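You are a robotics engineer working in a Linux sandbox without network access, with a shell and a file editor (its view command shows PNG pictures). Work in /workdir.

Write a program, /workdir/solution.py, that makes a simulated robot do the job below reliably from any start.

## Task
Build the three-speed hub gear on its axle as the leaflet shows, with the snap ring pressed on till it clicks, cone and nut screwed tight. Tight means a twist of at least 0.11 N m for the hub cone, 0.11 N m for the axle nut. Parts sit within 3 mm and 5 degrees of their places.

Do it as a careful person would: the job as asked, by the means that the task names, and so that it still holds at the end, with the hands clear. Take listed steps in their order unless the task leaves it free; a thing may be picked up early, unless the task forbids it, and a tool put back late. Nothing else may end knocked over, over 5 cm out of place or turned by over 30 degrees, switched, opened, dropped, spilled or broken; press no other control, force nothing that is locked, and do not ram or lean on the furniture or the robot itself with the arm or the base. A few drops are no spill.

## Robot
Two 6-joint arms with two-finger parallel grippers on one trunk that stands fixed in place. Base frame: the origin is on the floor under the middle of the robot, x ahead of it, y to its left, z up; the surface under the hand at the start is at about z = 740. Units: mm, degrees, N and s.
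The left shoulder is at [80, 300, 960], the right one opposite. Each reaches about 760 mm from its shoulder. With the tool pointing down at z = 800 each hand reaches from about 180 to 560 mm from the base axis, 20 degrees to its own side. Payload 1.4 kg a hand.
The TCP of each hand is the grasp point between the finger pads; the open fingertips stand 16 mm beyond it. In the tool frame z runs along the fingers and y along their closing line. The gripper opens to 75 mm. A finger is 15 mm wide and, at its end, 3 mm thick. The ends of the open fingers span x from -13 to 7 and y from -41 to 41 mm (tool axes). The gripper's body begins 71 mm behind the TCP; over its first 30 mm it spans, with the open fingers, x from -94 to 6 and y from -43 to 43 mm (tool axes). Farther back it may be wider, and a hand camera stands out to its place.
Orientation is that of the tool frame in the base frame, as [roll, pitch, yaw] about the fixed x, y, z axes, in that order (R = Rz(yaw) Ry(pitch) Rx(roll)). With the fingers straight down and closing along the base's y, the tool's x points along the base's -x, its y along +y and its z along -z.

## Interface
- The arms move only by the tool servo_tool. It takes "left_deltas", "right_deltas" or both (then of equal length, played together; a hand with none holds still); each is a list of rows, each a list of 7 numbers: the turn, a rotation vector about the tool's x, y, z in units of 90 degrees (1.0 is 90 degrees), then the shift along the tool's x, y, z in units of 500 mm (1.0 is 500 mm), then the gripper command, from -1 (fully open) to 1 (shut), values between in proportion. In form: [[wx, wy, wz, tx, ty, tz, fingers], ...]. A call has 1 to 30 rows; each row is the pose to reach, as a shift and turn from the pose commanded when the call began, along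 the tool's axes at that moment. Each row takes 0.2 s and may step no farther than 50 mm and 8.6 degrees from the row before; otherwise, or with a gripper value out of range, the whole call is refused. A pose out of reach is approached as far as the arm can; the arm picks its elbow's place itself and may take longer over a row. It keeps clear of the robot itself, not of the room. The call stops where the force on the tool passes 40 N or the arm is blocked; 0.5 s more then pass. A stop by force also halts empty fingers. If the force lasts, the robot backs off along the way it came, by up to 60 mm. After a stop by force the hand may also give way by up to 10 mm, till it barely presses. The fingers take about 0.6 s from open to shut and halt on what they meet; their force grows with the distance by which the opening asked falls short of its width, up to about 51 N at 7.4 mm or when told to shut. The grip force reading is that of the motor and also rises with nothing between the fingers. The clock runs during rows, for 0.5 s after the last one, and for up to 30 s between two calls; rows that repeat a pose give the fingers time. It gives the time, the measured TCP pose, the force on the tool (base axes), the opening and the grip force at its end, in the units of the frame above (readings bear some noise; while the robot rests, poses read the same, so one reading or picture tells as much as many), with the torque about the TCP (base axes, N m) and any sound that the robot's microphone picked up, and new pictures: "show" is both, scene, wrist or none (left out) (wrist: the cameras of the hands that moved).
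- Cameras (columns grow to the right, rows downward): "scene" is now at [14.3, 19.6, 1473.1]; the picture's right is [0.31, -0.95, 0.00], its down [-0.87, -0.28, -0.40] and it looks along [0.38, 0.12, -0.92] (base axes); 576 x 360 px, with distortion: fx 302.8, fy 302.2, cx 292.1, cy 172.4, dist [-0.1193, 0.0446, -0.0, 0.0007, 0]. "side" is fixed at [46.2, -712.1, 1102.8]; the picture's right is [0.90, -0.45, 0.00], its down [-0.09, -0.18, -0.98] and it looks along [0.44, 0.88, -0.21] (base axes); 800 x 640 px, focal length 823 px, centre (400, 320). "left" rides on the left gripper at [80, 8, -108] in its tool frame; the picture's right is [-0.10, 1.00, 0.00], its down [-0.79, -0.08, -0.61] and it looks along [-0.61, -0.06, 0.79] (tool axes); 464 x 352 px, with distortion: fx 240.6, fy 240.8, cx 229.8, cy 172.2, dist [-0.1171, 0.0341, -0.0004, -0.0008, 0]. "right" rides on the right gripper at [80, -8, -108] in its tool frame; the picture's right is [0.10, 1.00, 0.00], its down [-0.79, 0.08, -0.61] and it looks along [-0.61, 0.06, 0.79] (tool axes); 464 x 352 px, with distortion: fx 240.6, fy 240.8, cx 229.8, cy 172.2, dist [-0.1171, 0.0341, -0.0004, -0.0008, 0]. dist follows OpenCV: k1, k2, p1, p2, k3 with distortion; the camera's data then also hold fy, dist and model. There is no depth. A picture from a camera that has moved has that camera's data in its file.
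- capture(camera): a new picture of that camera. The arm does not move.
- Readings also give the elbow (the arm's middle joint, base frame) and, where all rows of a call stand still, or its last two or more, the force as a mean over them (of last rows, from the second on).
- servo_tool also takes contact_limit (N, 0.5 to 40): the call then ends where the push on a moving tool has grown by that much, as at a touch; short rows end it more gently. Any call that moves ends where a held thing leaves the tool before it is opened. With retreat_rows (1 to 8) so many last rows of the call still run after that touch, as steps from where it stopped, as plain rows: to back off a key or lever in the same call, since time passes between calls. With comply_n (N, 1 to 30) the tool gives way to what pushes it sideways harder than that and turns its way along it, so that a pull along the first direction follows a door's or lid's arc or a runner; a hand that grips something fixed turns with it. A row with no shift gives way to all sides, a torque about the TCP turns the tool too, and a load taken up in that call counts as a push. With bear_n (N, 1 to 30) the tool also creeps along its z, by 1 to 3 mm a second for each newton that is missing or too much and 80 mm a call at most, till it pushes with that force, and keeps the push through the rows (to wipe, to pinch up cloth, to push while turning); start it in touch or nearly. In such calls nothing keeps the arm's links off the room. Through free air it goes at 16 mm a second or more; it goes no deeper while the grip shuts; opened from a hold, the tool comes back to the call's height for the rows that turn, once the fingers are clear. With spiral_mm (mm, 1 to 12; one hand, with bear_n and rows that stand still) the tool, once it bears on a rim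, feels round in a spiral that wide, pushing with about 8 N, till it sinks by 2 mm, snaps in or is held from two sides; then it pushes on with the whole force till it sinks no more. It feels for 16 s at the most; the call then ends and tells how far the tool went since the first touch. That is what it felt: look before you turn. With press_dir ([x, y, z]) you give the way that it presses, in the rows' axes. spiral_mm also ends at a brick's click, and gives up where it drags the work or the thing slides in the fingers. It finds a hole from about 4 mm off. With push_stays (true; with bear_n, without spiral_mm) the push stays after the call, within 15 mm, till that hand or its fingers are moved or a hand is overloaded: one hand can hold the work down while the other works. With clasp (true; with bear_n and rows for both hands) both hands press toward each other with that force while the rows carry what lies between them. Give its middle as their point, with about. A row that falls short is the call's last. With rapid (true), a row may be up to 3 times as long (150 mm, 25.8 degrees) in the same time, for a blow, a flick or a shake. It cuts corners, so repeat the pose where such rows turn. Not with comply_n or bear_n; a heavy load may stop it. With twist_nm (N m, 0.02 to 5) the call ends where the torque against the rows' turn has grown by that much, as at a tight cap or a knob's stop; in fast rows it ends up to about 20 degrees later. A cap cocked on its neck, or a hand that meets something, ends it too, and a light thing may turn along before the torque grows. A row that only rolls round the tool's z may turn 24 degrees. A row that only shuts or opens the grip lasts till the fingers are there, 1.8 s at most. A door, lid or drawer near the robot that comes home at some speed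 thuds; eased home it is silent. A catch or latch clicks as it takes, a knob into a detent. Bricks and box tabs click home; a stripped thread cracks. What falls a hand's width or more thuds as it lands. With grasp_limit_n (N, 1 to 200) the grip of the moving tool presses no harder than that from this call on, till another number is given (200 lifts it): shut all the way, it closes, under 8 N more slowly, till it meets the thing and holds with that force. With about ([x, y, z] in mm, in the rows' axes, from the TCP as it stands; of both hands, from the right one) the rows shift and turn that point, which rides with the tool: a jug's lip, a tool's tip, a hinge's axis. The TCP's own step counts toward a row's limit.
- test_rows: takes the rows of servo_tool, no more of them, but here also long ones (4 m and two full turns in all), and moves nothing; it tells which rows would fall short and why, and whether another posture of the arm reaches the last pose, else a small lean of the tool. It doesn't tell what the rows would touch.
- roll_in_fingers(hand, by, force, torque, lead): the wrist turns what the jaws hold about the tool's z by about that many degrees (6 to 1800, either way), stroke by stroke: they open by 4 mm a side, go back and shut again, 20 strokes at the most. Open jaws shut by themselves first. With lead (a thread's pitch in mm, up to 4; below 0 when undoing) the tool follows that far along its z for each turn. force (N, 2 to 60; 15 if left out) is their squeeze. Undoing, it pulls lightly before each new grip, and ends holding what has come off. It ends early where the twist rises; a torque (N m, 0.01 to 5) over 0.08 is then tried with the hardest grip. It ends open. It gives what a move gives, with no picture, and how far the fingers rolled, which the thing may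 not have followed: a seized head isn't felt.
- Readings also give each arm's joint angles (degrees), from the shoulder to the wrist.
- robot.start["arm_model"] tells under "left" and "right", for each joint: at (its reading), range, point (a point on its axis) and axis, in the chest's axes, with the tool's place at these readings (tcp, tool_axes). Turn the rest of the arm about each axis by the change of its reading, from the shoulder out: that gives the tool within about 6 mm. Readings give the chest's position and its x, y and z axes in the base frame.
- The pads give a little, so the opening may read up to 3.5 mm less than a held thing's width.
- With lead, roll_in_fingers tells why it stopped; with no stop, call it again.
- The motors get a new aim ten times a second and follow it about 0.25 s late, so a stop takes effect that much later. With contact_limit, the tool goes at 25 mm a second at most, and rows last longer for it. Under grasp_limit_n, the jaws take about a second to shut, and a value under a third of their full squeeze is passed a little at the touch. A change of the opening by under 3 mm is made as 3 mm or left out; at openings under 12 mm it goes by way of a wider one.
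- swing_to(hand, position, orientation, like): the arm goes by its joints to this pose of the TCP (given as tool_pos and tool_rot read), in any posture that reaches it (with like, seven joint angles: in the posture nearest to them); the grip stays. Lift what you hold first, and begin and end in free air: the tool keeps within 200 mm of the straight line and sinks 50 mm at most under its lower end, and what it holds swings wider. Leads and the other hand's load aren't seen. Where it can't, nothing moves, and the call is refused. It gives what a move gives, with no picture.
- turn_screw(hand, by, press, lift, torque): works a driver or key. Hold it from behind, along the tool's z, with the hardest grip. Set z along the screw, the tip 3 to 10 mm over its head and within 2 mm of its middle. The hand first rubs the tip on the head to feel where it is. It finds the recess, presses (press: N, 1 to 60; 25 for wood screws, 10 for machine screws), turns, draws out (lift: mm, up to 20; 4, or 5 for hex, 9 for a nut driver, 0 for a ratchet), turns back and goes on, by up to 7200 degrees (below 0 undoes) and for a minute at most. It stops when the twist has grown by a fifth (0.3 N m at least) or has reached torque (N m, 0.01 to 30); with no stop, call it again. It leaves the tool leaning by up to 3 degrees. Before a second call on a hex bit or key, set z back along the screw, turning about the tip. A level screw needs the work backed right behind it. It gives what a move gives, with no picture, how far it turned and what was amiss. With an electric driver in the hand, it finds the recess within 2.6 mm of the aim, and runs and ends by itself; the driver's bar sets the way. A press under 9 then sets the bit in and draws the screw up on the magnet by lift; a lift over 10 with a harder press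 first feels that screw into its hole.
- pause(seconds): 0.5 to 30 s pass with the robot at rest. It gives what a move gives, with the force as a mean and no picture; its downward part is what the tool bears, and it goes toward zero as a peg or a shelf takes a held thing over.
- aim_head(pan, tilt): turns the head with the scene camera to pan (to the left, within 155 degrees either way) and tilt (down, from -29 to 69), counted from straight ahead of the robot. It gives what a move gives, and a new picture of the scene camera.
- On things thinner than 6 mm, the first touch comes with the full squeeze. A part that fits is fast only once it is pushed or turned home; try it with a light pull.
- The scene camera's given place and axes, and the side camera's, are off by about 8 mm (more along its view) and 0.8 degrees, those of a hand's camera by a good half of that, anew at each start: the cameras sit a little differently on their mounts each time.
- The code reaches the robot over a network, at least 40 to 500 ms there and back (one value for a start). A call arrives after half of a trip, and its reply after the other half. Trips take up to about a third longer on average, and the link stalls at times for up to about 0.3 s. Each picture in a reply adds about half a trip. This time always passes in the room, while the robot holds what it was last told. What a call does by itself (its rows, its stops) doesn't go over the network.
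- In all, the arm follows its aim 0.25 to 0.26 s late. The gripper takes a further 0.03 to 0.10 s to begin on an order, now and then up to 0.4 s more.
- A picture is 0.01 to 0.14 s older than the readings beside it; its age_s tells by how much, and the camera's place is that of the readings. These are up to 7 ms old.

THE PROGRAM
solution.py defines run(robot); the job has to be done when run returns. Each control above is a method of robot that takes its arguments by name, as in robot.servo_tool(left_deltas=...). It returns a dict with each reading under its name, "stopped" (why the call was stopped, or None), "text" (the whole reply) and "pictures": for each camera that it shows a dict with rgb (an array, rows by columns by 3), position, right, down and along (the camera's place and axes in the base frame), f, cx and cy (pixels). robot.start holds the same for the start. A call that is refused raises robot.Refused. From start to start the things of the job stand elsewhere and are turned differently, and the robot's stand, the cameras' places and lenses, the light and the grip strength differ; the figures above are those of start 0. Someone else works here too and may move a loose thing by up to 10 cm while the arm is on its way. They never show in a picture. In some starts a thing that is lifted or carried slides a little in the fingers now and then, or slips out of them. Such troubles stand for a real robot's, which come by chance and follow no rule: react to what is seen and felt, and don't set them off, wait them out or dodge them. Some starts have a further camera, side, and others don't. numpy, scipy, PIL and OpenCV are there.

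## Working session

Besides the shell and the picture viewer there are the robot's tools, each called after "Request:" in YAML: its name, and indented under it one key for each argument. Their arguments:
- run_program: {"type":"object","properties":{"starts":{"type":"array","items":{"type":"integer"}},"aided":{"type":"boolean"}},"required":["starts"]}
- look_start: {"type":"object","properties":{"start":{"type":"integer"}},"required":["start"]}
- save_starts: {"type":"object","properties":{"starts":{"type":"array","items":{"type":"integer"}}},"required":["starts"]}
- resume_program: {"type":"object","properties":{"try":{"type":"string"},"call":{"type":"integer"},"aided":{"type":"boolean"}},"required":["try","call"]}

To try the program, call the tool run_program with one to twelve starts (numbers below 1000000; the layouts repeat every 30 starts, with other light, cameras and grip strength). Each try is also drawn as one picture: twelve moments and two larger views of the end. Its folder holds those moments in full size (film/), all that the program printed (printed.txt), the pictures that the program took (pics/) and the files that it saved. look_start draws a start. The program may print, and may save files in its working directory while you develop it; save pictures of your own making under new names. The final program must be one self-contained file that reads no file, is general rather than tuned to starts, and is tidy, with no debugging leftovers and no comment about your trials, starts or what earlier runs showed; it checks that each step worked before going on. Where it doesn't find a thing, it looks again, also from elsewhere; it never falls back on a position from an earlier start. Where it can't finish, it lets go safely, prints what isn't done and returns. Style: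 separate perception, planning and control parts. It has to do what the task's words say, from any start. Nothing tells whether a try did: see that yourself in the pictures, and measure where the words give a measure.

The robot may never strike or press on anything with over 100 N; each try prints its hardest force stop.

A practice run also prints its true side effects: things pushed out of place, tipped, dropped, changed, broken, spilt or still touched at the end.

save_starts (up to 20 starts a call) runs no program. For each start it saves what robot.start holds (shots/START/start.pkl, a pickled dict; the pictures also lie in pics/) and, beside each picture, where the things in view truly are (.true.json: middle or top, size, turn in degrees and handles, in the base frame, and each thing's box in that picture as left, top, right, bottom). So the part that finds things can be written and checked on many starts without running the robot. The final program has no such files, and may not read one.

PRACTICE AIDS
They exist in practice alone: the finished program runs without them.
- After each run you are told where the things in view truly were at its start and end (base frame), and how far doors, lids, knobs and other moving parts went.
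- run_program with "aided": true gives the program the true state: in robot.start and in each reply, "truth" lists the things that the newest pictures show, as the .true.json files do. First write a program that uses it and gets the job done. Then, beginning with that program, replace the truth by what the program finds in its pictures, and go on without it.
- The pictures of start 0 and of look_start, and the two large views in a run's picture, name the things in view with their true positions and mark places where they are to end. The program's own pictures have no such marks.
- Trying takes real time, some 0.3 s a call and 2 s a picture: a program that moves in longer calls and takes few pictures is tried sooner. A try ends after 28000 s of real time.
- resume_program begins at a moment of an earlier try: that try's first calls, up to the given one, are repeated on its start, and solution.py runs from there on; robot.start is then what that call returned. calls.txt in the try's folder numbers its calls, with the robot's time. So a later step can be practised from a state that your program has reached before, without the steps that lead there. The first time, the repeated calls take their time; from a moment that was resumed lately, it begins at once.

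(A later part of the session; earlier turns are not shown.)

```bash
cd /workdir && cat src/32_models.py src/34_parts.py src/36_leaflet.py src/49_gauging.py
```

```text
def mirrored(points, opening):
    """Points of one finger (y counted from its pad), placed on both fingers."""
    return [(np.array(points, float) + (0, opening / 2, 0)) * (1, side, 1) for side in (1, -1)]


def finger_outline(opening):
    """The edges of the fingers that the hand's own camera sees."""
    shape = Shape(2)
    for chain in ([(4.87, 0, 16.45), (4.87, 3.34, 16.45), (5.57, 7.77, -11.25), (5.51, 23.16, -48)],
                  [(5.58, 3.36, -50), (4.87, 0, 16.45), (-5.98, 0, 14.33), (-20.68, 0.5, 0),
                   (-40.42, 1.86, -22), (-56.06, 2.78, -40)]):
        for points in mirrored(chain, opening):
            for start, end in zip(points, points[1:]):
                shape.line(start, end)
    return shape


def box(x, y, z):
    return list(itertools.product(x, y, z))


@functools.lru_cache(maxsize=None)
def hand_shape(opening, with_camera=True):
    """The gripper's bodies in the tool frame."""
    sections = [[(front, inner, z), (front, outer, z), (back, rear, z), (back, inner, z)] for z, front, back, inner, outer, rear in
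                ((16.9, 5.24, -5.37, 0, 3.34, 2.72), (-11.25, 5.53, -30.8, 1.3, 7.77, 8.38), (-48, 5.54, -66.1, 3.3, 23.2, 22.4))]
    shape = Outline(2)
    for corners in (sections[0] + sections[1], sections[1] + sections[2], box((-92, 6), (3, 24), (-70, -48))):
        for finger in mirrored(corners, opening):
            shape.solid(finger)
    for tip, middle, root in zip(*(mirrored(section, opening) for section in sections)):
        for start, end in (*zip(tip, np.roll(tip, 1, 0)), *zip(tip, middle), *zip(middle, (middle + root) / 2)):
            shape.line(start, end)
    shape.solid(box((-94, 6), (-45, 45), (-130, -56)))
    if with_camera:
        shape.solid(apply(frame((80, 0, -108), rot((0, -37.7, 0))), box((-22, 22), (-30, 30), (-27, 1))))
        shape.solid(box((-25, 90), (-25, 25), (-140, -115))).solid(box((-78, 35), (-35, 35), (-205, -130)))
    return shape


FINGERTIP = np.array([(5.24, 0, 16.9), (-5.37, 0, 16.9)])
PEDESTAL = Shape().solid(box((-160, 162), (-418, 418), (845, 895)))
FIXTURE = (Shape(2.5).prism(rectangle(64, 96), 0, 7.25).prism(rectangle(39.5, 39.5), 7.25, 28.2)
           .cylinder(12.76, 28.2, 40.8).cylinder(8.6, 40.8, 59).cylinder(8.57, 59, 69.6, rims=(False, True))
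           .cylinder(4.67, 69.6, 145, rims=(False, False)).circle(3.66, 146.7))
FIXTURE_PLATE = Shape().solid(box((-32, 32), (-48, 48), (0, 7.25)))
FIXTURE_FITTINGS = Shape().solid(box((-18, 18), (-18, 18), (7, 28))).cylinder(12, 28, 70).cylinder(4.7, 70, 147)
for bolt in rectangle(40.1, 74.3):
    FIXTURE.circle(4.9, 11.45, bolt)
    FIXTURE_FITTINGS.cylinder(4.9, 7.25, 11.45, bolt)


def tube(radius, height, bore, spacing=1.0):
    return Shape(spacing).cylinder(radius, 0, height).circle(bore, height)


PIN_HOLES = ngon(16.05, 3)
PAWL_SLOTS = ngon(17.7, 2, 90)


def cage_shape():
    shape = Shape().cylinder(28, 0, 5).cylinder(23.6, 5, 18).circle(9.1, 18)
    for hole in PIN_HOLES:
        shape.circle(2.7, 18, hole)
    return shape


def plate_shape():
    shape = tube(22, 5, 5.35, 1.5)
    for hole in PIN_HOLES:
        shape.circle(2.8, 5, hole)
    return shape


def gear_ring_shape():
    shape = Shape().cylinder(28, 0, 33.8).cylinder(24, 33.8, 40).circle(10.9, 40)
    for slot in PAWL_SLOTS:
        shape.outline(rectangle(13.2, 6.1, slot), 40)
    return shape


def sprocket_shape():
    tooth = np.array([(22.9, -3.6), (29.2, -1.6), (29.2, 1.6), (22.9, 3.6)])
    teeth = np.concatenate([tooth @ rot(UP * (7 + k * 360 / 13))[:2, :2].T for k in range(13)])
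    return Shape(1.2).cylinder(22.5, 0, 5, rims=(False, False), flanks=False).outline(teeth, 5).circle(18, 5)


def pawl_shape():
    half = np.array([(3.35, -2.5), (6, -0.45), (6, 2.5)])
    return Shape(1).prism(np.r_[half, -half], 0, 14)


def ball_ring_shape():
    return Shape().cylinder(29, 0, 19).cylinder(27.7, 19, 20, rims=(False, False), flanks=False).circle(14.9, 20)


def driver_shape():
    return Shape().cylinder(14, 0, 9.7).cylinder(21.5, 9.7, 14).cylinder(17.5, 14, 28).circle(12.8, 28)


def cone_shape():
    return Shape(1).cylinder(9.6, 0, 2.6, rims=(True, False)).cylinder(11.7, 2.6, 13).circle(4.45, 13)


Marks = collections.namedtuple("Marks", "radius height width phase")
Marks.__doc__ = "Holes, slots or grooves: their distance from a part's axis and foot, and their width and bearing in degrees."
BRASS, DARK, SILVER, BLUE = "brass", "dark", "silver", "blue"


class Kind:
    """A kind of part: its shape, the turn after which it looks the same (0 if round), and its colour."""

    def __init__(self, name, shape, period, colour, marks=None):
        self.name, self.shape, self.period, self.colour, self.marks = name, shape, period, colour, marks
        corners = np.concatenate(shape.hulls)
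        self.height, self.radius = corners[:, 2].max(), np.hypot(*corners[:, :2].T).max()
        self.shows_at = self.height * (0.85 if colour == SILVER else 0.5)


AXLE = Kind("axle", FIXTURE, 180, SILVER)
CAGE = Kind("planet cage", cage_shape(), 120, BRASS, Marks(16.05, 18, 18, 0))
PIN = Kind("pinion pin", Shape(1).cylinder(2.5, 0.5, 27.3, rims=(True, False)).circle(1.8, 28).circle(1.8, 0), 0, SILVER)
PINION = Kind("planet pinion", tube(8, 10, 2.7), 0, DARK)
PLATE = Kind("cage plate", plate_shape(), 120, BRASS, Marks(16.05, 5, 18, 0))
CLUTCH = Kind("sliding clutch", tube(8, 19, 5.05).prism(rectangle(24, 6), 0, 4).prism(rectangle(6, 24), 0, 4), 90, DARK)
GEAR_RING = Kind("gear ring", gear_ring_shape(), 180, SILVER, Marks(17.7, 40, 42, 90))
SPRING = Kind("clutch spring", Shape(1).cylinder(6.7, 0.7, 17.3), 0, BLUE)
PAWL = Kind("pawl", pawl_shape(), 180, DARK)
BALL_RING = Kind("ball ring", ball_ring_shape(), 0, DARK)
DRIVER = Kind("sprocket driver", driver_shape(), 120, SILVER, Marks(17.5, 22, 12, 0))
SPROCKET = Kind("sprocket", sprocket_shape(), 360 / 13, DARK)
SNAP_RING = Kind("snap ring", tube(21.8, 4, 18, 1.5), 0, BLUE)
RACE = Kind("ball race", tube(11.8, 3.5, 5.6), 0, BRASS)
CONE = Kind("hub cone", cone_shape(), 0, DARK)
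NUT = Kind("axle nut", Shape(1).prism(ngon(9.63, 6), 0, 8.8).circle(4.95, 8.8), 60, SILVER)

LOOSE = {CAGE: 1, PINION: 3, CLUTCH: 1, GEAR_RING: 1, SPRING: 1, PAWL: 2, BALL_RING: 1, DRIVER: 1, CONE: 1, NUT: 1}
LYING = {PAWL: 2.5, SPRING: 7.0}
ON_TRAY = [(PIN, upright((-62, 95, 10))), (PIN, upright((-62, 55, 10))), (PIN, upright((-62, 15, 10))),
           (PLATE, upright((-5, 80.2, 20), 40)), (SPROCKET, upright((15.2, -5.2, 20), 10)),
           (SNAP_RING, upright((45.2, -88.5, 20))), (RACE, upright((-17.3, -85.8, 20)))]
TRAY = Shape(2.5).prism(rectangle(164, 240.4), 0, 10).prism(rectangle(28, 230.6, (-62, 0)), 10, 16)
TRAY_FITTINGS = Shape().cylinder(6, 10, 22, (55, 80)).solid(box((-66, -58), (-88, -24), (15, 16)))


def loaded_tray():
    """The tray with the parts that it holds at first."""
    shape = Shape(2.5).join(TRAY, np.eye(4))
    for kind, pose in ON_TRAY:
        shape.join(kind.shape, pose)
    return shape


# ---------------------------------------------------------------------------
# The leaflet
# ---------------------------------------------------------------------------

AXLE_TOP = 146.7
Step = collections.namedtuple("Step", "kind carrier height entries offsets period", defaults=([(0, 0)], 0))
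Step.__doc__ = """A part, the part that locates it, its foot's height once seated, the heights at which it enters a fit,
its places on the locating part, and the turns by which it fits there (0 if any)."""
LEAFLET = [Step(CAGE, AXLE, 41.4, (AXLE_TOP, 69.6)),
           Step(PIN, CAGE, 49.6, (59.4,), PIN_HOLES),
           Step(PINION, PIN, 59.4, (77.6,)),
           Step(PLATE, CAGE, 69.4, (AXLE_TOP, 77.6), period=120),
           Step(CLUTCH, AXLE, 74.4, (AXLE_TOP,)),
           Step(GEAR_RING, CAGE, 47.4, (77.6, 69.4)),
           Step(SPRING, AXLE, 93.4, (AXLE_TOP,)),
           Step(PAWL, GEAR_RING, 81.4, (87.4,), PAWL_SLOTS, 180),
           Step(BALL_RING, GEAR_RING, 81.4, (95.4,)),
           Step(DRIVER, BALL_RING, 91.4, (AXLE_TOP, 101.4)),
           Step(SPROCKET, DRIVER, 105.4, (119.4,), period=120),
           Step(SNAP_RING, DRIVER, 110.4, (119.4,)),
           Step(RACE, AXLE, 115.4, (AXLE_TOP,)),
           Step(CONE, AXLE, 116, (AXLE_TOP,)),
           Step(NUT, AXLE, 129, (AXLE_TOP,))]


class Site(collections.namedtuple("Site", "step carrier offset")):
    """One place of a step."""

    def seat(self, yaw=0.0, height=None):
        """The part's pose there, turned as near to yaw as it fits, or the same at another height."""
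        if self.step.period:
            yaw += wrap(yaw_of(self.carrier.pose) - yaw, self.step.period)
        top = apply(self.carrier.pose, (*self.offset, self.carrier.kind.height))
        return upright((*top[:2], TABLE + (self.step.height if height is None else height)), yaw)

    @property
    def eccentric(self):
        return self.step.kind in (PIN, PINION, PAWL)

    @property
    def movable(self):
        """The parts that locate the place and may have shifted on the axle, outermost first."""
        return [part for part in (self.carrier, *self.carrier.carriers) if part.kind is not AXLE][::-1]


# ---------------------------------------------------------------------------
# Perception: gauging parts at the axle with both hands' cameras
# ---------------------------------------------------------------------------

def in_fingers(hold, kind):
    """Covariance of a held part's pose: it may slide and swing between the pads, but hardly across them."""
    narrow = kind.radius < 8
    return spread((0.7, 0.2 if narrow else 0.6, 0.7), (0.5, 2, 0.5) if narrow else 2, hold, apply(inv(hold), FINGERTIP[0]))


def joined(bodies, origin, spacing=1.5):
    """One shape, in the frame origin, of upright bodies."""
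    return functools.reduce(lambda shape, body: shape.join(body[0], inv(origin) @ body[1]), bodies, Shape(spacing))


def likeliest(shape, poses, views, others, penalties=0.0):
    """The one of the poses at which the shape's edges best suit the views."""
    full = 0.4 * len(shape.edges(np.array([200, 0, 0]))[0])
    merit = [sum(merits(view, shape, pose, np.zeros((1, 2)), others, full)[0] for view in views) for pose in poses]
    return poses[np.argmax(np.subtract(merit, penalties))]


class Gauge:
    """What a view by the working hand and one by the watching hand show of the stack on the axle."""

    def __init__(self, bench, views, focus, free=()):
        """The free parts of the stack are measured anew; the hands' errors are taken about the focus."""
        self.bench, self.views, self.hand, self.free = bench, views, views[0].own, free
        self.errors = {hand.body: Freedom(frame(focus), spread(1.5, 0.35)) for hand in (views[0].own, views[0].other)}
        self.fingers = Rider(*views[1].blockers[1], self.errors[self.hand.body], screens=False)
        self.riders = {}
        groups = collections.defaultdict(list)
        for part in bench.built:
            groups[next((one for one in (part, *part.carriers) if one in free), bench.built[0])].append(part.body)
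        for part, bodies in groups.items():
            freedoms = self.riders[part.carrier].freedoms if part.carrier in free else ()
            if part in free:
                freedoms += (Freedom(part.pose, spread(0.25, (1.2, 1.2, 1)) if freedoms else spread(0.6, (0.7, 0.7, 4))),)
            self.riders[part] = Rider(joined(bodies, part.pose, 1.0 if part in free else 1.5), part.pose, *freedoms)

    @property
    def tool(self):
        return self.errors[self.hand.body].motion @ self.hand.body.tool(self.hand.posture)

    def others(self, *parts):
        return [(rider.shape, rider.pose) for part, rider in self.riders.items() if part not in parts]

    def register(self, load=None, hold=None):
        """Finds the hands' errors from the stack and the working fingers alone."""
        cover = [] if load is None else [Rider(Shape().solid(np.concatenate(load.kind.shape.hulls)), self.tool @ hold)]
        adjust(self.views, self.errors, [*self.riders.values(), self.fingers, *cover], (6, 4, 3, 2))

    def find_held(self, kind, hold, known):
        """Seeks a part that may have slid or swung between the pads, which is less likely once its hold is known."""
        (own, watcher), at, others = self.views, self.tool @ hold, self.others()
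        pinch, closing = apply(self.tool, FINGERTIP.mean(0)), self.tool[:3, 1]
        sight_line = unit(apply(at, UP * kind.height / 2) - own.pose[:3, 3])
        across, slides = np.cross(sight_line, closing), np.arange(-10, 11) * 0.6
        poses, penalties = [], []
        for swing in 0, -7, 7, -15, 15, -25, 25, -38, 38, -55, 55, -75, 75:
            pose = turned(at, closing * swing, pinch)
            shifts = own.project(pinch + np.outer(slides, across)) - own.project(pinch)
            slide = slides[np.argmax(merits(own, kind.shape, pose, shifts, others) - (slides / 16) ** 2)]
            for depth in slides[::1 if abs(swing) < 20 else 3]:
                poses.append(shifted(pose, slide * across + depth * sight_line))
                moved = slide ** 2 + depth ** 2
                penalties.append(moved / 16 ** 2 + known * min(0.15, moved / 30) + min(0.3, 0.11 * abs(swing) ** 0.3))
        gains = (watcher.novelty - 0.5) * ~silhouette(watcher, watcher.blockers[1:])
        gains *= (norm(pinch - watcher.pose[:3, 3]) / watcher.focal[0]) ** 2 / (kind.radius * kind.height + 30)
        covers = [gains[silhouette(watcher, [(kind.shape, pose)])].sum() for pose in poses]
        return inv(self.tool) @ likeliest(kind.shape, poses, self.views, others, np.subtract(penalties, covers))

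    def add_held(self, part, hold):
        error = self.errors[self.hand.body]
        start = inv(error.motion) @ self.tool @ hold
        self.riders[part] = Rider(part.kind.shape, start, error, Freedom(start, in_fingers(hold, part.kind)))

    def find_turn(self, carrier):
        """Finds how far a free part has spun on the axle, by what it carries or else by its marks."""
        pose, riders = self.riders[carrier].pose, self.bench.riders(carrier)
        others = self.others(carrier, *riders)
        if len(riders) >= 2:
            turns = np.arange(-50, 51, 2.5)
            found = likeliest(joined([part.body for part in riders], carrier.pose, 1.0), [pose @ upright((0, 0, 0), turn) for turn in turns],
                              self.views, [*others, (carrier.kind.shape, pose)], 0.001 * np.abs(turns))
        else:
            found = by_marks(carrier.kind, pose, self.views, others, 50)[0]
        freedom = self.riders[carrier].freedoms[0]
        for rider in self.riders.values():
            if freedom in rider.freedoms:
                rider.start = turned(rider.start, UP * wrap(yaw_of(found) - yaw_of(pose)), freedom.pose[:3, 3])

    def measure(self, load, hold, known):
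        """Fits everything to the views; where they agree, the parts take their measured poses."""
        self.register(load, hold)
        if load is not None:
            self.add_held(load, self.find_held(load.kind, hold, known))
        if self.free and self.free[0].kind.marks:
            self.find_turn(self.free[0])
        adjust(self.views, self.errors, [*self.riders.values(), self.fingers], (3, 2, 2))
        good = all(rider.score > 0.35 or rider.samples < 15 for rider in self.riders.values())
        if good:
            self.accept()
        return good

    def accept(self):
        for part, rider in self.riders.items():
            if rider.freedoms:
                bare = part.kind.marks and not self.bench.riders(part)
                self.bench.move(part, by_marks(part.kind, rider.pose, self.views, self.others(part), 8)[0] if bare else rider.pose)
```

```bash
cd /workdir && cat src/50_planning.py src/60_arm.py
```

```text
# ---------------------------------------------------------------------------
# Planning: grasps, clear ways and places to watch from
# ---------------------------------------------------------------------------

Grip = collections.namedtuple("Grip", "width tip pitch force")
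Grip.__doc__ = "Width between the pads, height of the fingertips on the part, the pitch that suits best, and the squeeze."
GRIPS = {CAGE: Grip(47.2, 10, 47, 45), PIN: Grip(5, 19, 44, 35), PINION: Grip(14.8, 1.5, 36, 45),
         PLATE: Grip(44, 0, 36, 45), CLUTCH: Grip(15, 8, 28, 45), GEAR_RING: Grip(56, 24, 32, 50),
         SPRING: Grip(14, 8, 28, 45), PAWL: Grip(12, 8, 44, 40), BALL_RING: Grip(58, 8, 28, 50),
         DRIVER: Grip(35.2, 17, 28, 45), SPROCKET: Grip(58, 0, 20, 45), SNAP_RING: Grip(43.6, 0.5, 20, 30),
         RACE: Grip(23.6, 0, 24, 35), CONE: Grip(23.4, 4, 20, 45), NUT: Grip(16.6, 2.5, 20, 45)}
HOVER = 45.0
GAP_AT_AXLE = 0.5
STEEP, TIPPING, TIPPED = (20, 10, 30, 0, 40, -10, 48, -20), -34, 47


def grasp(part, azimuth, pitch):
    """The tool pose at which the fingertips pinch a part; one that lies is taken near its top if it is to be stood up."""
    kind, R = part.kind, leaning(UP, azimuth, pitch)[:3, :3]
    point = part.pose[:3, 3] + UP * GRIPS[kind].tip
    if part.lying:
        point = part.middle + direction(azimuth) * kind.height / 10 * (pitch == TIPPING) - UP * min(LYING[kind] + 0.3, 5)
    share, tips = np.clip(0.5 + pitch / 60, 0.1, 0.9), FINGERTIP @ R.T
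    return frame(point - np.r_[(share * tips[0] + (1 - share) * tips[1])[:2], tips[:, 2].min()], R)


def grasp_azimuths(part, pitch):
    """The azimuths from which the fingers close squarely on a part."""
    if part.lying:
        return heading(part.pose[:3, 2]) + np.arange(0, 359.9, 360 if part.kind is PAWL and pitch == TIPPING else 180)
    step, phase = {PAWL: (180, 90), NUT: (60, 0), SPROCKET: (180 / 13, 7)}.get(part.kind, (12, -yaw_of(part.pose)))
    return yaw_of(part.pose) + phase + np.arange(0, 359.9, step)


@functools.lru_cache(maxsize=None)
def hand_planes(opening):
    """The bounding planes of the hand's bodies, those of all but the fingers with an allowance."""
    solids = [planes + (0, 0, 0, -3 * (corners[:, 2].min() < -100)) for planes, corners in hand_shape(opening).solids]
    return np.concatenate(solids), np.cumsum([0] + [len(planes) for planes in solids[:-1]])


class Room:
    """The free space round one hand."""

    def __init__(self, bodies, points=()):
        self.points = np.concatenate([apply(pose, shape.cloud) for shape, pose in bodies] + list(points))
        self.tree = cKDTree(self.points)

    def clearance(self, tool, opening, load=None):
        """About how far (up to 30 mm) the hand, and the load that it holds, keep from everything."""
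        planes, starts = hand_planes(round(opening))
        near = self.points[self.tree.query_ball_point(apply(tool, (0, 0, -95)), 165)]
        gap = min(30, apply(tool, np.concatenate(hand_shape(round(opening)).hulls[6:]))[:, 2].min() - TABLE - 3)
        if len(near):
            near = apply(inv(tool), near)
            near = near[(np.abs(near[:, 1]) < 92) & (near[:, 2] < 47)]
            gap = np.maximum.reduceat(near @ planes[:, :3].T + planes[:, 3], starts, axis=1).min(initial=gap)
        if load is not None:
            gap = min(gap, self.tree.query(apply(tool, load), distance_upper_bound=30)[0].min())
        return gap


def arm_cloud(arm, joints=None):
    """Points on the hand and the forearm, grown a little."""
    frames = arm.chain.frames((arm.posture.joints if joints is None else joints) + arm.body.errors[:6])
    links = [a + np.outer(np.linspace(0, 1, 8), b - a) for a, b in zip(frames[1:4, :3, 3], frames[2:5, :3, 3])]
    around = np.r_[np.eye(3), -np.eye(3)] * 45
    hand = hand_shape(round(arm.opening / 25) * 25).cloud
    outward = (hand - hand.mean(0)) / np.linalg.norm(hand - hand.mean(0), axis=1)[:, None]
    return np.r_[apply(frames[6], hand + 10 * outward), (np.concatenate(links)[:, None] + around).reshape(-1, 3)]


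Way = collections.namedtuple("Way", "arm pick place opening")


class Planner:
    """Chooses how to take a part and how to bring it to its place."""

    def __init__(self, bench, arms):
        self.bench, self.arms = bench, arms

    def room(self, without=(), other=None):
        return Room([(PEDESTAL, np.eye(4))] + self.bench.bodies(without),
                    [self.bench.clutter] + ([] if other is None else [arm_cloud(other)]))

    @staticmethod
    def reaches(arm, tool, margin=4):
        joints = arm.body.joints(tool)
        return arm.chain.margin(joints) > margin and joints[2] > 2.5 * margin + 5

    def leeway(self, arm, room, tool, opening, rise):
        """How far the hand keeps from everything as it comes straight down to the pose from so high above it."""
        if not all(self.reaches(arm, raised(tool, height)) for height in (0, rise)):
            return -np.inf
        return min(room.clearance(raised(tool, height), opening) - 0.04 * height for height in (0, 8, 18, 30, rise))

    @staticmethod
    def askew(arm, tool):
        """By how many degrees the hand points away from straight out."""
        return wrap(azimuth_of(tool) - heading(tool[:3, 3] - arm.chain.base))

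    def picks(self, part, pitches):
        """All grasps on a part that an arm reaches, each with its cost."""
        for arm, pitch in itertools.product(self.arms, pitches):
            for tool in (grasp(part, azimuth, pitch) for azimuth in grasp_azimuths(part, pitch)):
                if abs(self.askew(arm, tool)) < (105 if part.lying else 75) and self.reaches(arm, tool):
                    yield abs(pitch - pitches[0]) + 0.12 * abs(self.askew(arm, tool)), arm, tool

    def placings(self, arm, site, hold):
        """The tool poses that seat a held part, each with its cost, the handiest first."""
        found = []
        for yaw in np.arange(0, 359.9, site.step.period or 8):
            seat = site.seat(yaw)
            tool = seat @ inv(hold)
            askew, aside = abs(self.askew(arm, tool)), site.eccentric * abs(wrap(azimuth_of(tool) - heading(self.bench.axle - seat[:3, 3])))
            if askew < 46 and aside < 21:
                found.append((0.2 * askew + 0.3 * aside + 0.04 * max(0, norm((seat[:3, 3] - arm.chain.base)[:2]) - 480), tool))
        return sorted(found, key=lambda one: one[0])

    def seats(self, arm, room, step, tool):
        """Whether the hand can bring the part of a step down to the tool pose."""
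        rise = max(step.entries) - step.height + 10
        return self.leeway(arm, room, tool, loose_for(step.kind), rise) > GAP_AT_AXLE

    def placing(self, arm, room, site, hold):
        return next((tool for _, tool in self.placings(arm, site, hold) if self.seats(arm, room, site.step, tool)), None)

    def presented(self, arm, site):
        """The site as it will be once its carrier is turned to face the arm."""
        if not site.eccentric:
            return site
        axle, carrier = self.bench.axle, site.carrier
        turn = heading(arm.chain.base - axle) - heading(site.seat()[:3, 3] - axle)
        return site._replace(carrier=Part(carrier.kind, turned(carrier.pose, UP * turn, axle)))

    def way(self, part, site, without=()):
        """The handiest grasp that takes the part from where it stands to the site."""
        root = site.movable[:1] * site.eccentric
        room, options = self.room([part, *without, *(self.bench.riders(root[0]) if root else ())]), []
        for cost, arm, pick in self.picks(part, pitches_for(part.kind)):
            options += [(cost + more, arm, pick, place) for more, place in self.placings(arm, self.presented(arm, site), inv(pick) @ part.pose)[:1]]
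        for _, arm, pick, place in sorted(options, key=lambda option: option[0]):
            if self.leeway(arm, room, pick, wide_for(part.kind), HOVER) > 5 and self.seats(arm, room, site.step, place):
                return Way(arm, pick, place, wide_for(part.kind))
        return None

    def set_downs(self, arm, part, hold, pitch):
        """The tool poses of a pitch that put a held part on a bare spot, the handiest first, and its poses there."""
        room, axle, bare = self.room([part]), self.bench.axle, self.bench.bare
        gaps = room.tree.query(np.c_[bare, np.full(len(bare), TABLE + 8)])[0] - part.kind.radius
        reaches = np.array([np.linalg.norm(bare - one.chain.base[:2], axis=1) for one in self.arms])
        costs = np.abs(reaches.min(0) - 420) + 0.4 * np.linalg.norm(bare - axle[:2], axis=1) - 3 * np.minimum(gaps, 60)
        for spot in bare[[i for i in np.argsort(costs) if gaps[i] > 28]]:
            for askew in 0, -30, 30, -60, 60:
                tool = leaning((0, 0, 0), heading(spot - arm.chain.base[:2]) + askew, pitch)
                corners = apply(tool @ hold, np.concatenate(part.kind.shape.hulls))
                tool = shifted(tool, np.r_[spot - corners.mean(0)[:2], TABLE - corners[:, 2].min()])
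                if self.leeway(arm, room, tool, wide_for(part.kind), HOVER) > 3:
                    yield tool, Part(part.kind, settled(part.kind, tool @ hold))

    def safe_picks(self, part, pitches, without=()):
        """The grasps on a part that keep clear of everything else, the safest first."""
        room, options = self.room([part, *without]), []
        for cost, arm, pick in self.picks(part, pitches):
            for opening in wide_for(part.kind), wide_for(part.kind) - 6:
                leeway = self.leeway(arm, room, pick, opening, HOVER)
                if leeway > 0:
                    options.append((0.15 * cost - min(leeway, 8) - opening / 3, Way(arm, pick, None, opening)))
        return [way for _, way in sorted(options, key=lambda option: option[0])]

    def detour(self, part, site):
        """A way to a bare spot from which the part can go on to the site, or can at least be stood up."""
        def ready(moved):
            return self.safe_picks(moved, [TIPPING], [part]) if moved.lying else self.way(moved, site, [part])

        for pitches in ([TIPPING], STEEP)[not part.lying:]:
            ways = self.safe_picks(part, pitches)
            for way in ways[:3] + ways[3::len(ways) // 6 + 1]:
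                pitch = pitch_of(way.pick) if pitches is STEEP else TIPPED
                for place, moved in itertools.islice(self.set_downs(way.arm, part, inv(way.pick) @ part.pose, pitch), 40):
                    if ready(moved):
                        return way._replace(place=place)
        raise Setback(f"there is no way to take the {part.kind.name}")

    def stroke(self, arm, part, pitch):
        """The bearings between which the hand can hold a part on the axle, and the tool pose for each bearing."""
        room, centred = self.room([part]), Part(part.kind, upright((*self.bench.axle[:2], part.pose[2, 3])))
        ahead = heading(self.bench.axle - arm.chain.base)

        def tool(azimuth):
            return grasp(centred, azimuth, pitch)

        def free(azimuth):
            return self.leeway(arm, room, tool(azimuth), wide_for(part.kind), 30) > GAP_AT_AXLE

        ends = [list(itertools.takewhile(free, ahead + side * np.arange(0, 46, 5)))[-1:] for side in (-1, 1)]
        return (ends[0][0], ends[1][0], tool) if all(ends) else None

    def vantage(self, arm, joints):
        """The swivel (in joint readings) to a place beside a hovering hand, from where its camera gains depth."""
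        room = self.room(other=arm.other)
        step = np.eye(6)[0] * np.degrees(10 / norm((arm.body.tool_at(joints)[:3, 3] - arm.chain.base)[:2]))

        def free(side):
            steps = (joints + side * k * step for k in range(1, 10))
            return len(list(itertools.takewhile(lambda q: room.clearance(arm.body.tool_at(q), 60) > 8, steps)))

        near = np.sign(arm.aim[0] - joints[0])
        side = max((near, -near), key=free)
        return side * free(side) * step

    def lifted(self, arm, joints):
        """Joint readings for a pose high above this one, drawn in as far as need be."""
        tool = arm.body.tool_at(joints)
        inward = -direction(heading(tool[:3, 3] - arm.chain.base))
        for back, steeper in sorted(itertools.product(range(-120, 241, 30), range(-30, 31, 10)), key=lambda x: abs(x[0]) + 3 * abs(x[1])):
            high = shifted(turned(tool, np.cross(UP, inward) * steeper, tool[:3, 3]), inward * back + UP * max(0, TABLE + 225 - tool[2, 3]))
            if self.reaches(arm, high):
                return arm.body.joints(high)
        return joints

    def route(self, arm, goal, load=None):
        """Joint readings through which the arm swings to the goal clear of everything."""
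        room, start = self.room([arm.load], arm.other), arm.aim

        def gap(joints):
            return room.clearance(arm.body.tool_at(joints), arm.opening, load)

        def clear(a, b):
            n = math.ceil(np.abs(b - a).max() / 1.5) + 1
            return all(gap(q) > min(20, *(free + 0.5 * np.abs(q - end).max() for end, free in ends))
                       for q in np.linspace(a, b, n + 1)[1:-1])

        ends = [(start, gap(start) - 3), (goal, gap(goal) - 3)]
        up, over = self.lifted(arm, start), self.lifted(arm, goal)
        back = [np.r_[q[0], arm.rest[1:]] for q in (start, goal)]
        for vias in [], [up], [over], [up, over], [up, *back, over], [*back, over], [up, *back], back:
            stops = [start, *vias, goal]
            if all(clear(a, b) for a, b in zip(stops, stops[1:])):
                return stops[1:]
        raise Setback(f"the {arm.side} arm has no clear way")

    def lookout(self, arm, tools, points):
        """Joint readings from which the idle arm sees the points well while the other hand works at the tool poses."""
        busy = [arm_cloud(arm.other, arm.other.body.joints(tool)) for tool in tools]
        room, target, options = Room([(PEDESTAL, np.eye(4))] + self.bench.bodies(), [self.bench.clutter] + busy), np.mean(points, 0), []
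        ahead, working = heading(target - arm.chain.base), azimuth_of(tools[-1])
        for distance, swing, aside, down in itertools.product((190, 210, 230, 255, 285, 330, 420), range(-60, 61, 15), (-30, 0, 30), (22, 32)):
            across = abs(math.sin(math.radians(ahead + swing - working)))
            tool = leaning(target, ahead + swing + aside, 52.3 - down + (8 if aside else 20))
            eye = target - distance * (direction(ahead + swing) * math.cos(math.radians(down)) - UP * math.sin(math.radians(down)))
            options.append((min(across, 0.9) / (distance + 60) * (1 + abs(aside) / 200 + down / 400), shifted(tool, eye - (tool @ arm.body.mount)[:3, 3])))
        for _, tool in sorted(options, key=lambda option: -option[0]):
            if self.reaches(arm, tool) and room.clearance(tool, 0) > 20:
                eye = (tool @ arm.body.mount)[:3, 3]
                if not hand_shape(0, False).hides(apply(inv(tool), points), apply(inv(tool), eye), 3).any():
                    return arm.body.joints(tool)
        raise Setback("there is no place to watch from")


def pitches_for(kind):
    best = GRIPS[kind].pitch
    return [best + change for change in (0, 3, -3, 6, -6, 10, -10, 14, 18, 22) if best + change <= 52]


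def loose_for(kind):
    """The opening that lets a part go."""
    return max(13, GRIPS[kind].width + 7)


def wide_for(kind):
    """The opening with which the fingers come down round a part."""
    return min(Arm.WIDE, GRIPS[kind].width + 16)


# ---------------------------------------------------------------------------
# Control: one arm
# ---------------------------------------------------------------------------

class Setback(Exception):
    """A step did not go as planned; it may be tried again."""


def camera_pose(picture):
    axes = np.array([picture["right"], picture["down"], picture["along"]], float).T
    return frame(picture["position"], Rotation.from_matrix(axes).as_matrix())


class Arm:
    """Moves one hand to true poses, making up for the friction and the softness of its joints."""

    LOST_MOTION = np.array([0.03, 0.26, 0.02, 0.58, 0.45, 0.5]) + BACKLASH
    STIFFNESS = np.radians([250, 250, 300, 10, 10, 10])
    WIDE = 75.0

    def __init__(self, robot, side):
        self.robot, self.side = robot, side
        self.sign = 1 if side == "left" else -1
        self.chain = Chain(robot.start["arm_model"][side], np.array(robot.start["chest position"]))
        self.reply = robot.start
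        self.commanded = self.reading
        self.body = Body(self.chain, inv(self.reading) @ camera_pose(robot.start["pictures"][side]))
        self.aim, self.lead, self.trim = self.chain.joints(self.reading), np.zeros(6), np.zeros(6)
        self.play = np.zeros(6)
        self.asked_opening = self.WIDE
        self.other = self.load = self.hold = None
        self.rest = self.outlook(-20, 300, 975, 0)

    @property
    def reading(self):
        R = Rotation.from_euler("xyz", self.reply[self.side + "_tool_rot"], degrees=True).as_matrix()
        return frame(self.reply[self.side + "_tool_pos"], R)

    @property
    def posture(self):
        return Posture(self.chain.joints(self.reading), self.play)

    @property
    def tool(self):
        return self.body.tool(self.posture)

    @property
    def opening(self):
        return self.reply[self.side + "_opening"]

    @property
    def stance(self):
        return Stance(self.body, self.posture, self.opening)

    def outlook(self, inward, reach, height, pitch, twisted=0):
        """Joint readings for a pose given by its bearing toward the other arm and its distance from the shoulder."""
        position = np.r_[self.chain.base[:2] + direction(-self.sign * inward)[:2] * reach, height]
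        return self.chain.joints(leaning(position, -self.sign * (inward + twisted), pitch))

    def _take(self, reply):
        before = self.posture.joints
        self.reply = self.other.reply = reply
        self.play = np.clip(self.play + (self.posture.joints - before) / BACKLASH, -1, 1)
        return reply

    def look(self, still=False):
        if not still:
            self._take(self.robot.pause(seconds=0.5))
        picture = self.robot.capture(camera=self.side)["pictures"][self.side]
        return HandView(picture, self.stance, self.other.stance)

    def reset(self, joints):
        """Swings to the joint readings through free air, which also makes the commanded pose known."""
        goal = self.chain.tool(joints)
        angles = Rotation.from_matrix(goal[:3, :3]).as_euler("xyz", degrees=True)
        try:
            self._take(self.robot.swing_to(hand=self.side, position=goal[:3, 3].tolist(), orientation=angles.tolist()))
        except self.robot.Refused:
            return
        self.commanded, self.aim, self.lead = goal, joints, np.zeros(6)

    def _send(self, commands, **options):
        """Plays joint commands as rows."""
        poses = [self.commanded]
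        for goal in map(self.chain.tool, commands):
            step = untwist(inv(poses[-1]) @ goal)
            n, start = math.ceil(max(norm(step[:3]) / 45, norm(step[3:]) / 8, 1)), poses[-1]
            poses += [between(start, goal, (k + 1) / n) for k in range(n)]
        fingers = 1 - 2 * self.asked_opening / self.WIDE
        for first in range(1, len(poses), 30):
            chunk = poses[first:first + 30]
            steps = [untwist(inv(self.commanded) @ pose) for pose in chunk]
            rows = [[*(step[3:] / 90).tolist(), *(step[:3] / 500).tolist(), fingers] for step in steps]
            reply = self._take(self.robot.servo_tool(**{self.side + "_deltas": rows}, show="none", **options))
            self.commanded = chunk[-1]
            if reply["stopped"] or any(key.startswith(self.side + " hand") for key in reply):
                self.commanded = self.reading
                self.aim, self.lead, self.trim = self.chain.joints(self.reading), np.zeros(6), np.zeros(6)
                raise Setback(f"the {self.side} arm stopped: {reply['stopped'] or 'out of reach'}")

    def follow(self, path, push=0.0, **options):
        """Runs through joint readings, one a row, and pushes down with so many newtons on the way."""
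        commands, run = [], np.zeros(6)
        for joints, force in zip(path, np.broadcast_to(push, len(path))):
            step = joints + self.trim - self.aim
            self.lead = np.clip(self.lead + 8 * step, -self.LOST_MOTION, self.LOST_MOTION)
            self.aim, run = joints + self.trim, np.where(step * run < 0, step, run + step)
            commands.append(self.aim + self.lead + self.chain.torques(joints, -force * UP) / self.STIFFNESS)
        self._send(commands, **options)
        self.play = np.where(np.abs(run) > 0.8, np.sign(run), self.play)

    def swing(self, *stops):
        """Moves by the joints through the stops, easing in and out."""
        stops = np.array([self.aim - self.trim, *stops])
        self.trim = self.trim * (self.load is not None) * (0, 0, 0, 1, 0, 0)
        way = np.r_[0, np.cumsum(np.abs(np.diff(stops, axis=0)).max(1) + 1e-6)]
        parts = eased(math.ceil(way[-1] / 5) + 2) * way[-1]
        self.follow(np.array([np.interp(parts, way, joint) for joint in stops.T]).T)

    @property
    def goal(self):
        """The true pose that the tool was last sent to."""
        return self.body.tool_at(self.aim - self.trim)

    def trace(self, poses, push=0.0, **options):
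        """Runs through true tool poses, one a row."""
        self.follow([self.body.joints(pose) for pose in poses], push, **options)

    def glide(self, goal, speed=60.0, **options):
        """Moves the tool along a straight line, at so many millimetres a second."""
        start = self.goal
        step = untwist(inv(start) @ goal)
        n = math.ceil(max(norm(step[:3]) / (0.2 * speed), norm(step[3:]) / 4)) + 1
        self.trace([between(start, goal, part) for part in eased(n)], **options)

    def learn(self, share=0.7):
        """Takes a share of what the joints fall short of their aim in free air into the trim."""
        change = share * (self.aim - self.trim - self.body.joints(self.tool))
        self.trim = np.clip(self.trim + change, -4, 4)

    def settle(self, goal, within=1.0, tries=2, speed=60.0):
        """Glides to a pose in free air and trims the joints till the readings agree."""
        self.glide(goal, speed)
        for _ in range(tries):
            if norm(apply(self.tool, FINGERTIP[0]) - apply(goal, FINGERTIP[0])) < within:
                break
            self.learn()
            self.trace([goal] * 2)

    def grip(self, opening, **options):
        self.asked_opening = float(np.clip(opening, 0, self.WIDE))
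        self._send([self.chain.joints(self.commanded)] * 3, **options)


def eased(n):
    parts = np.arange(1, n + 1) / n
    return parts - 0.7 * np.sin(2 * np.pi * parts) / (2 * np.pi)
```

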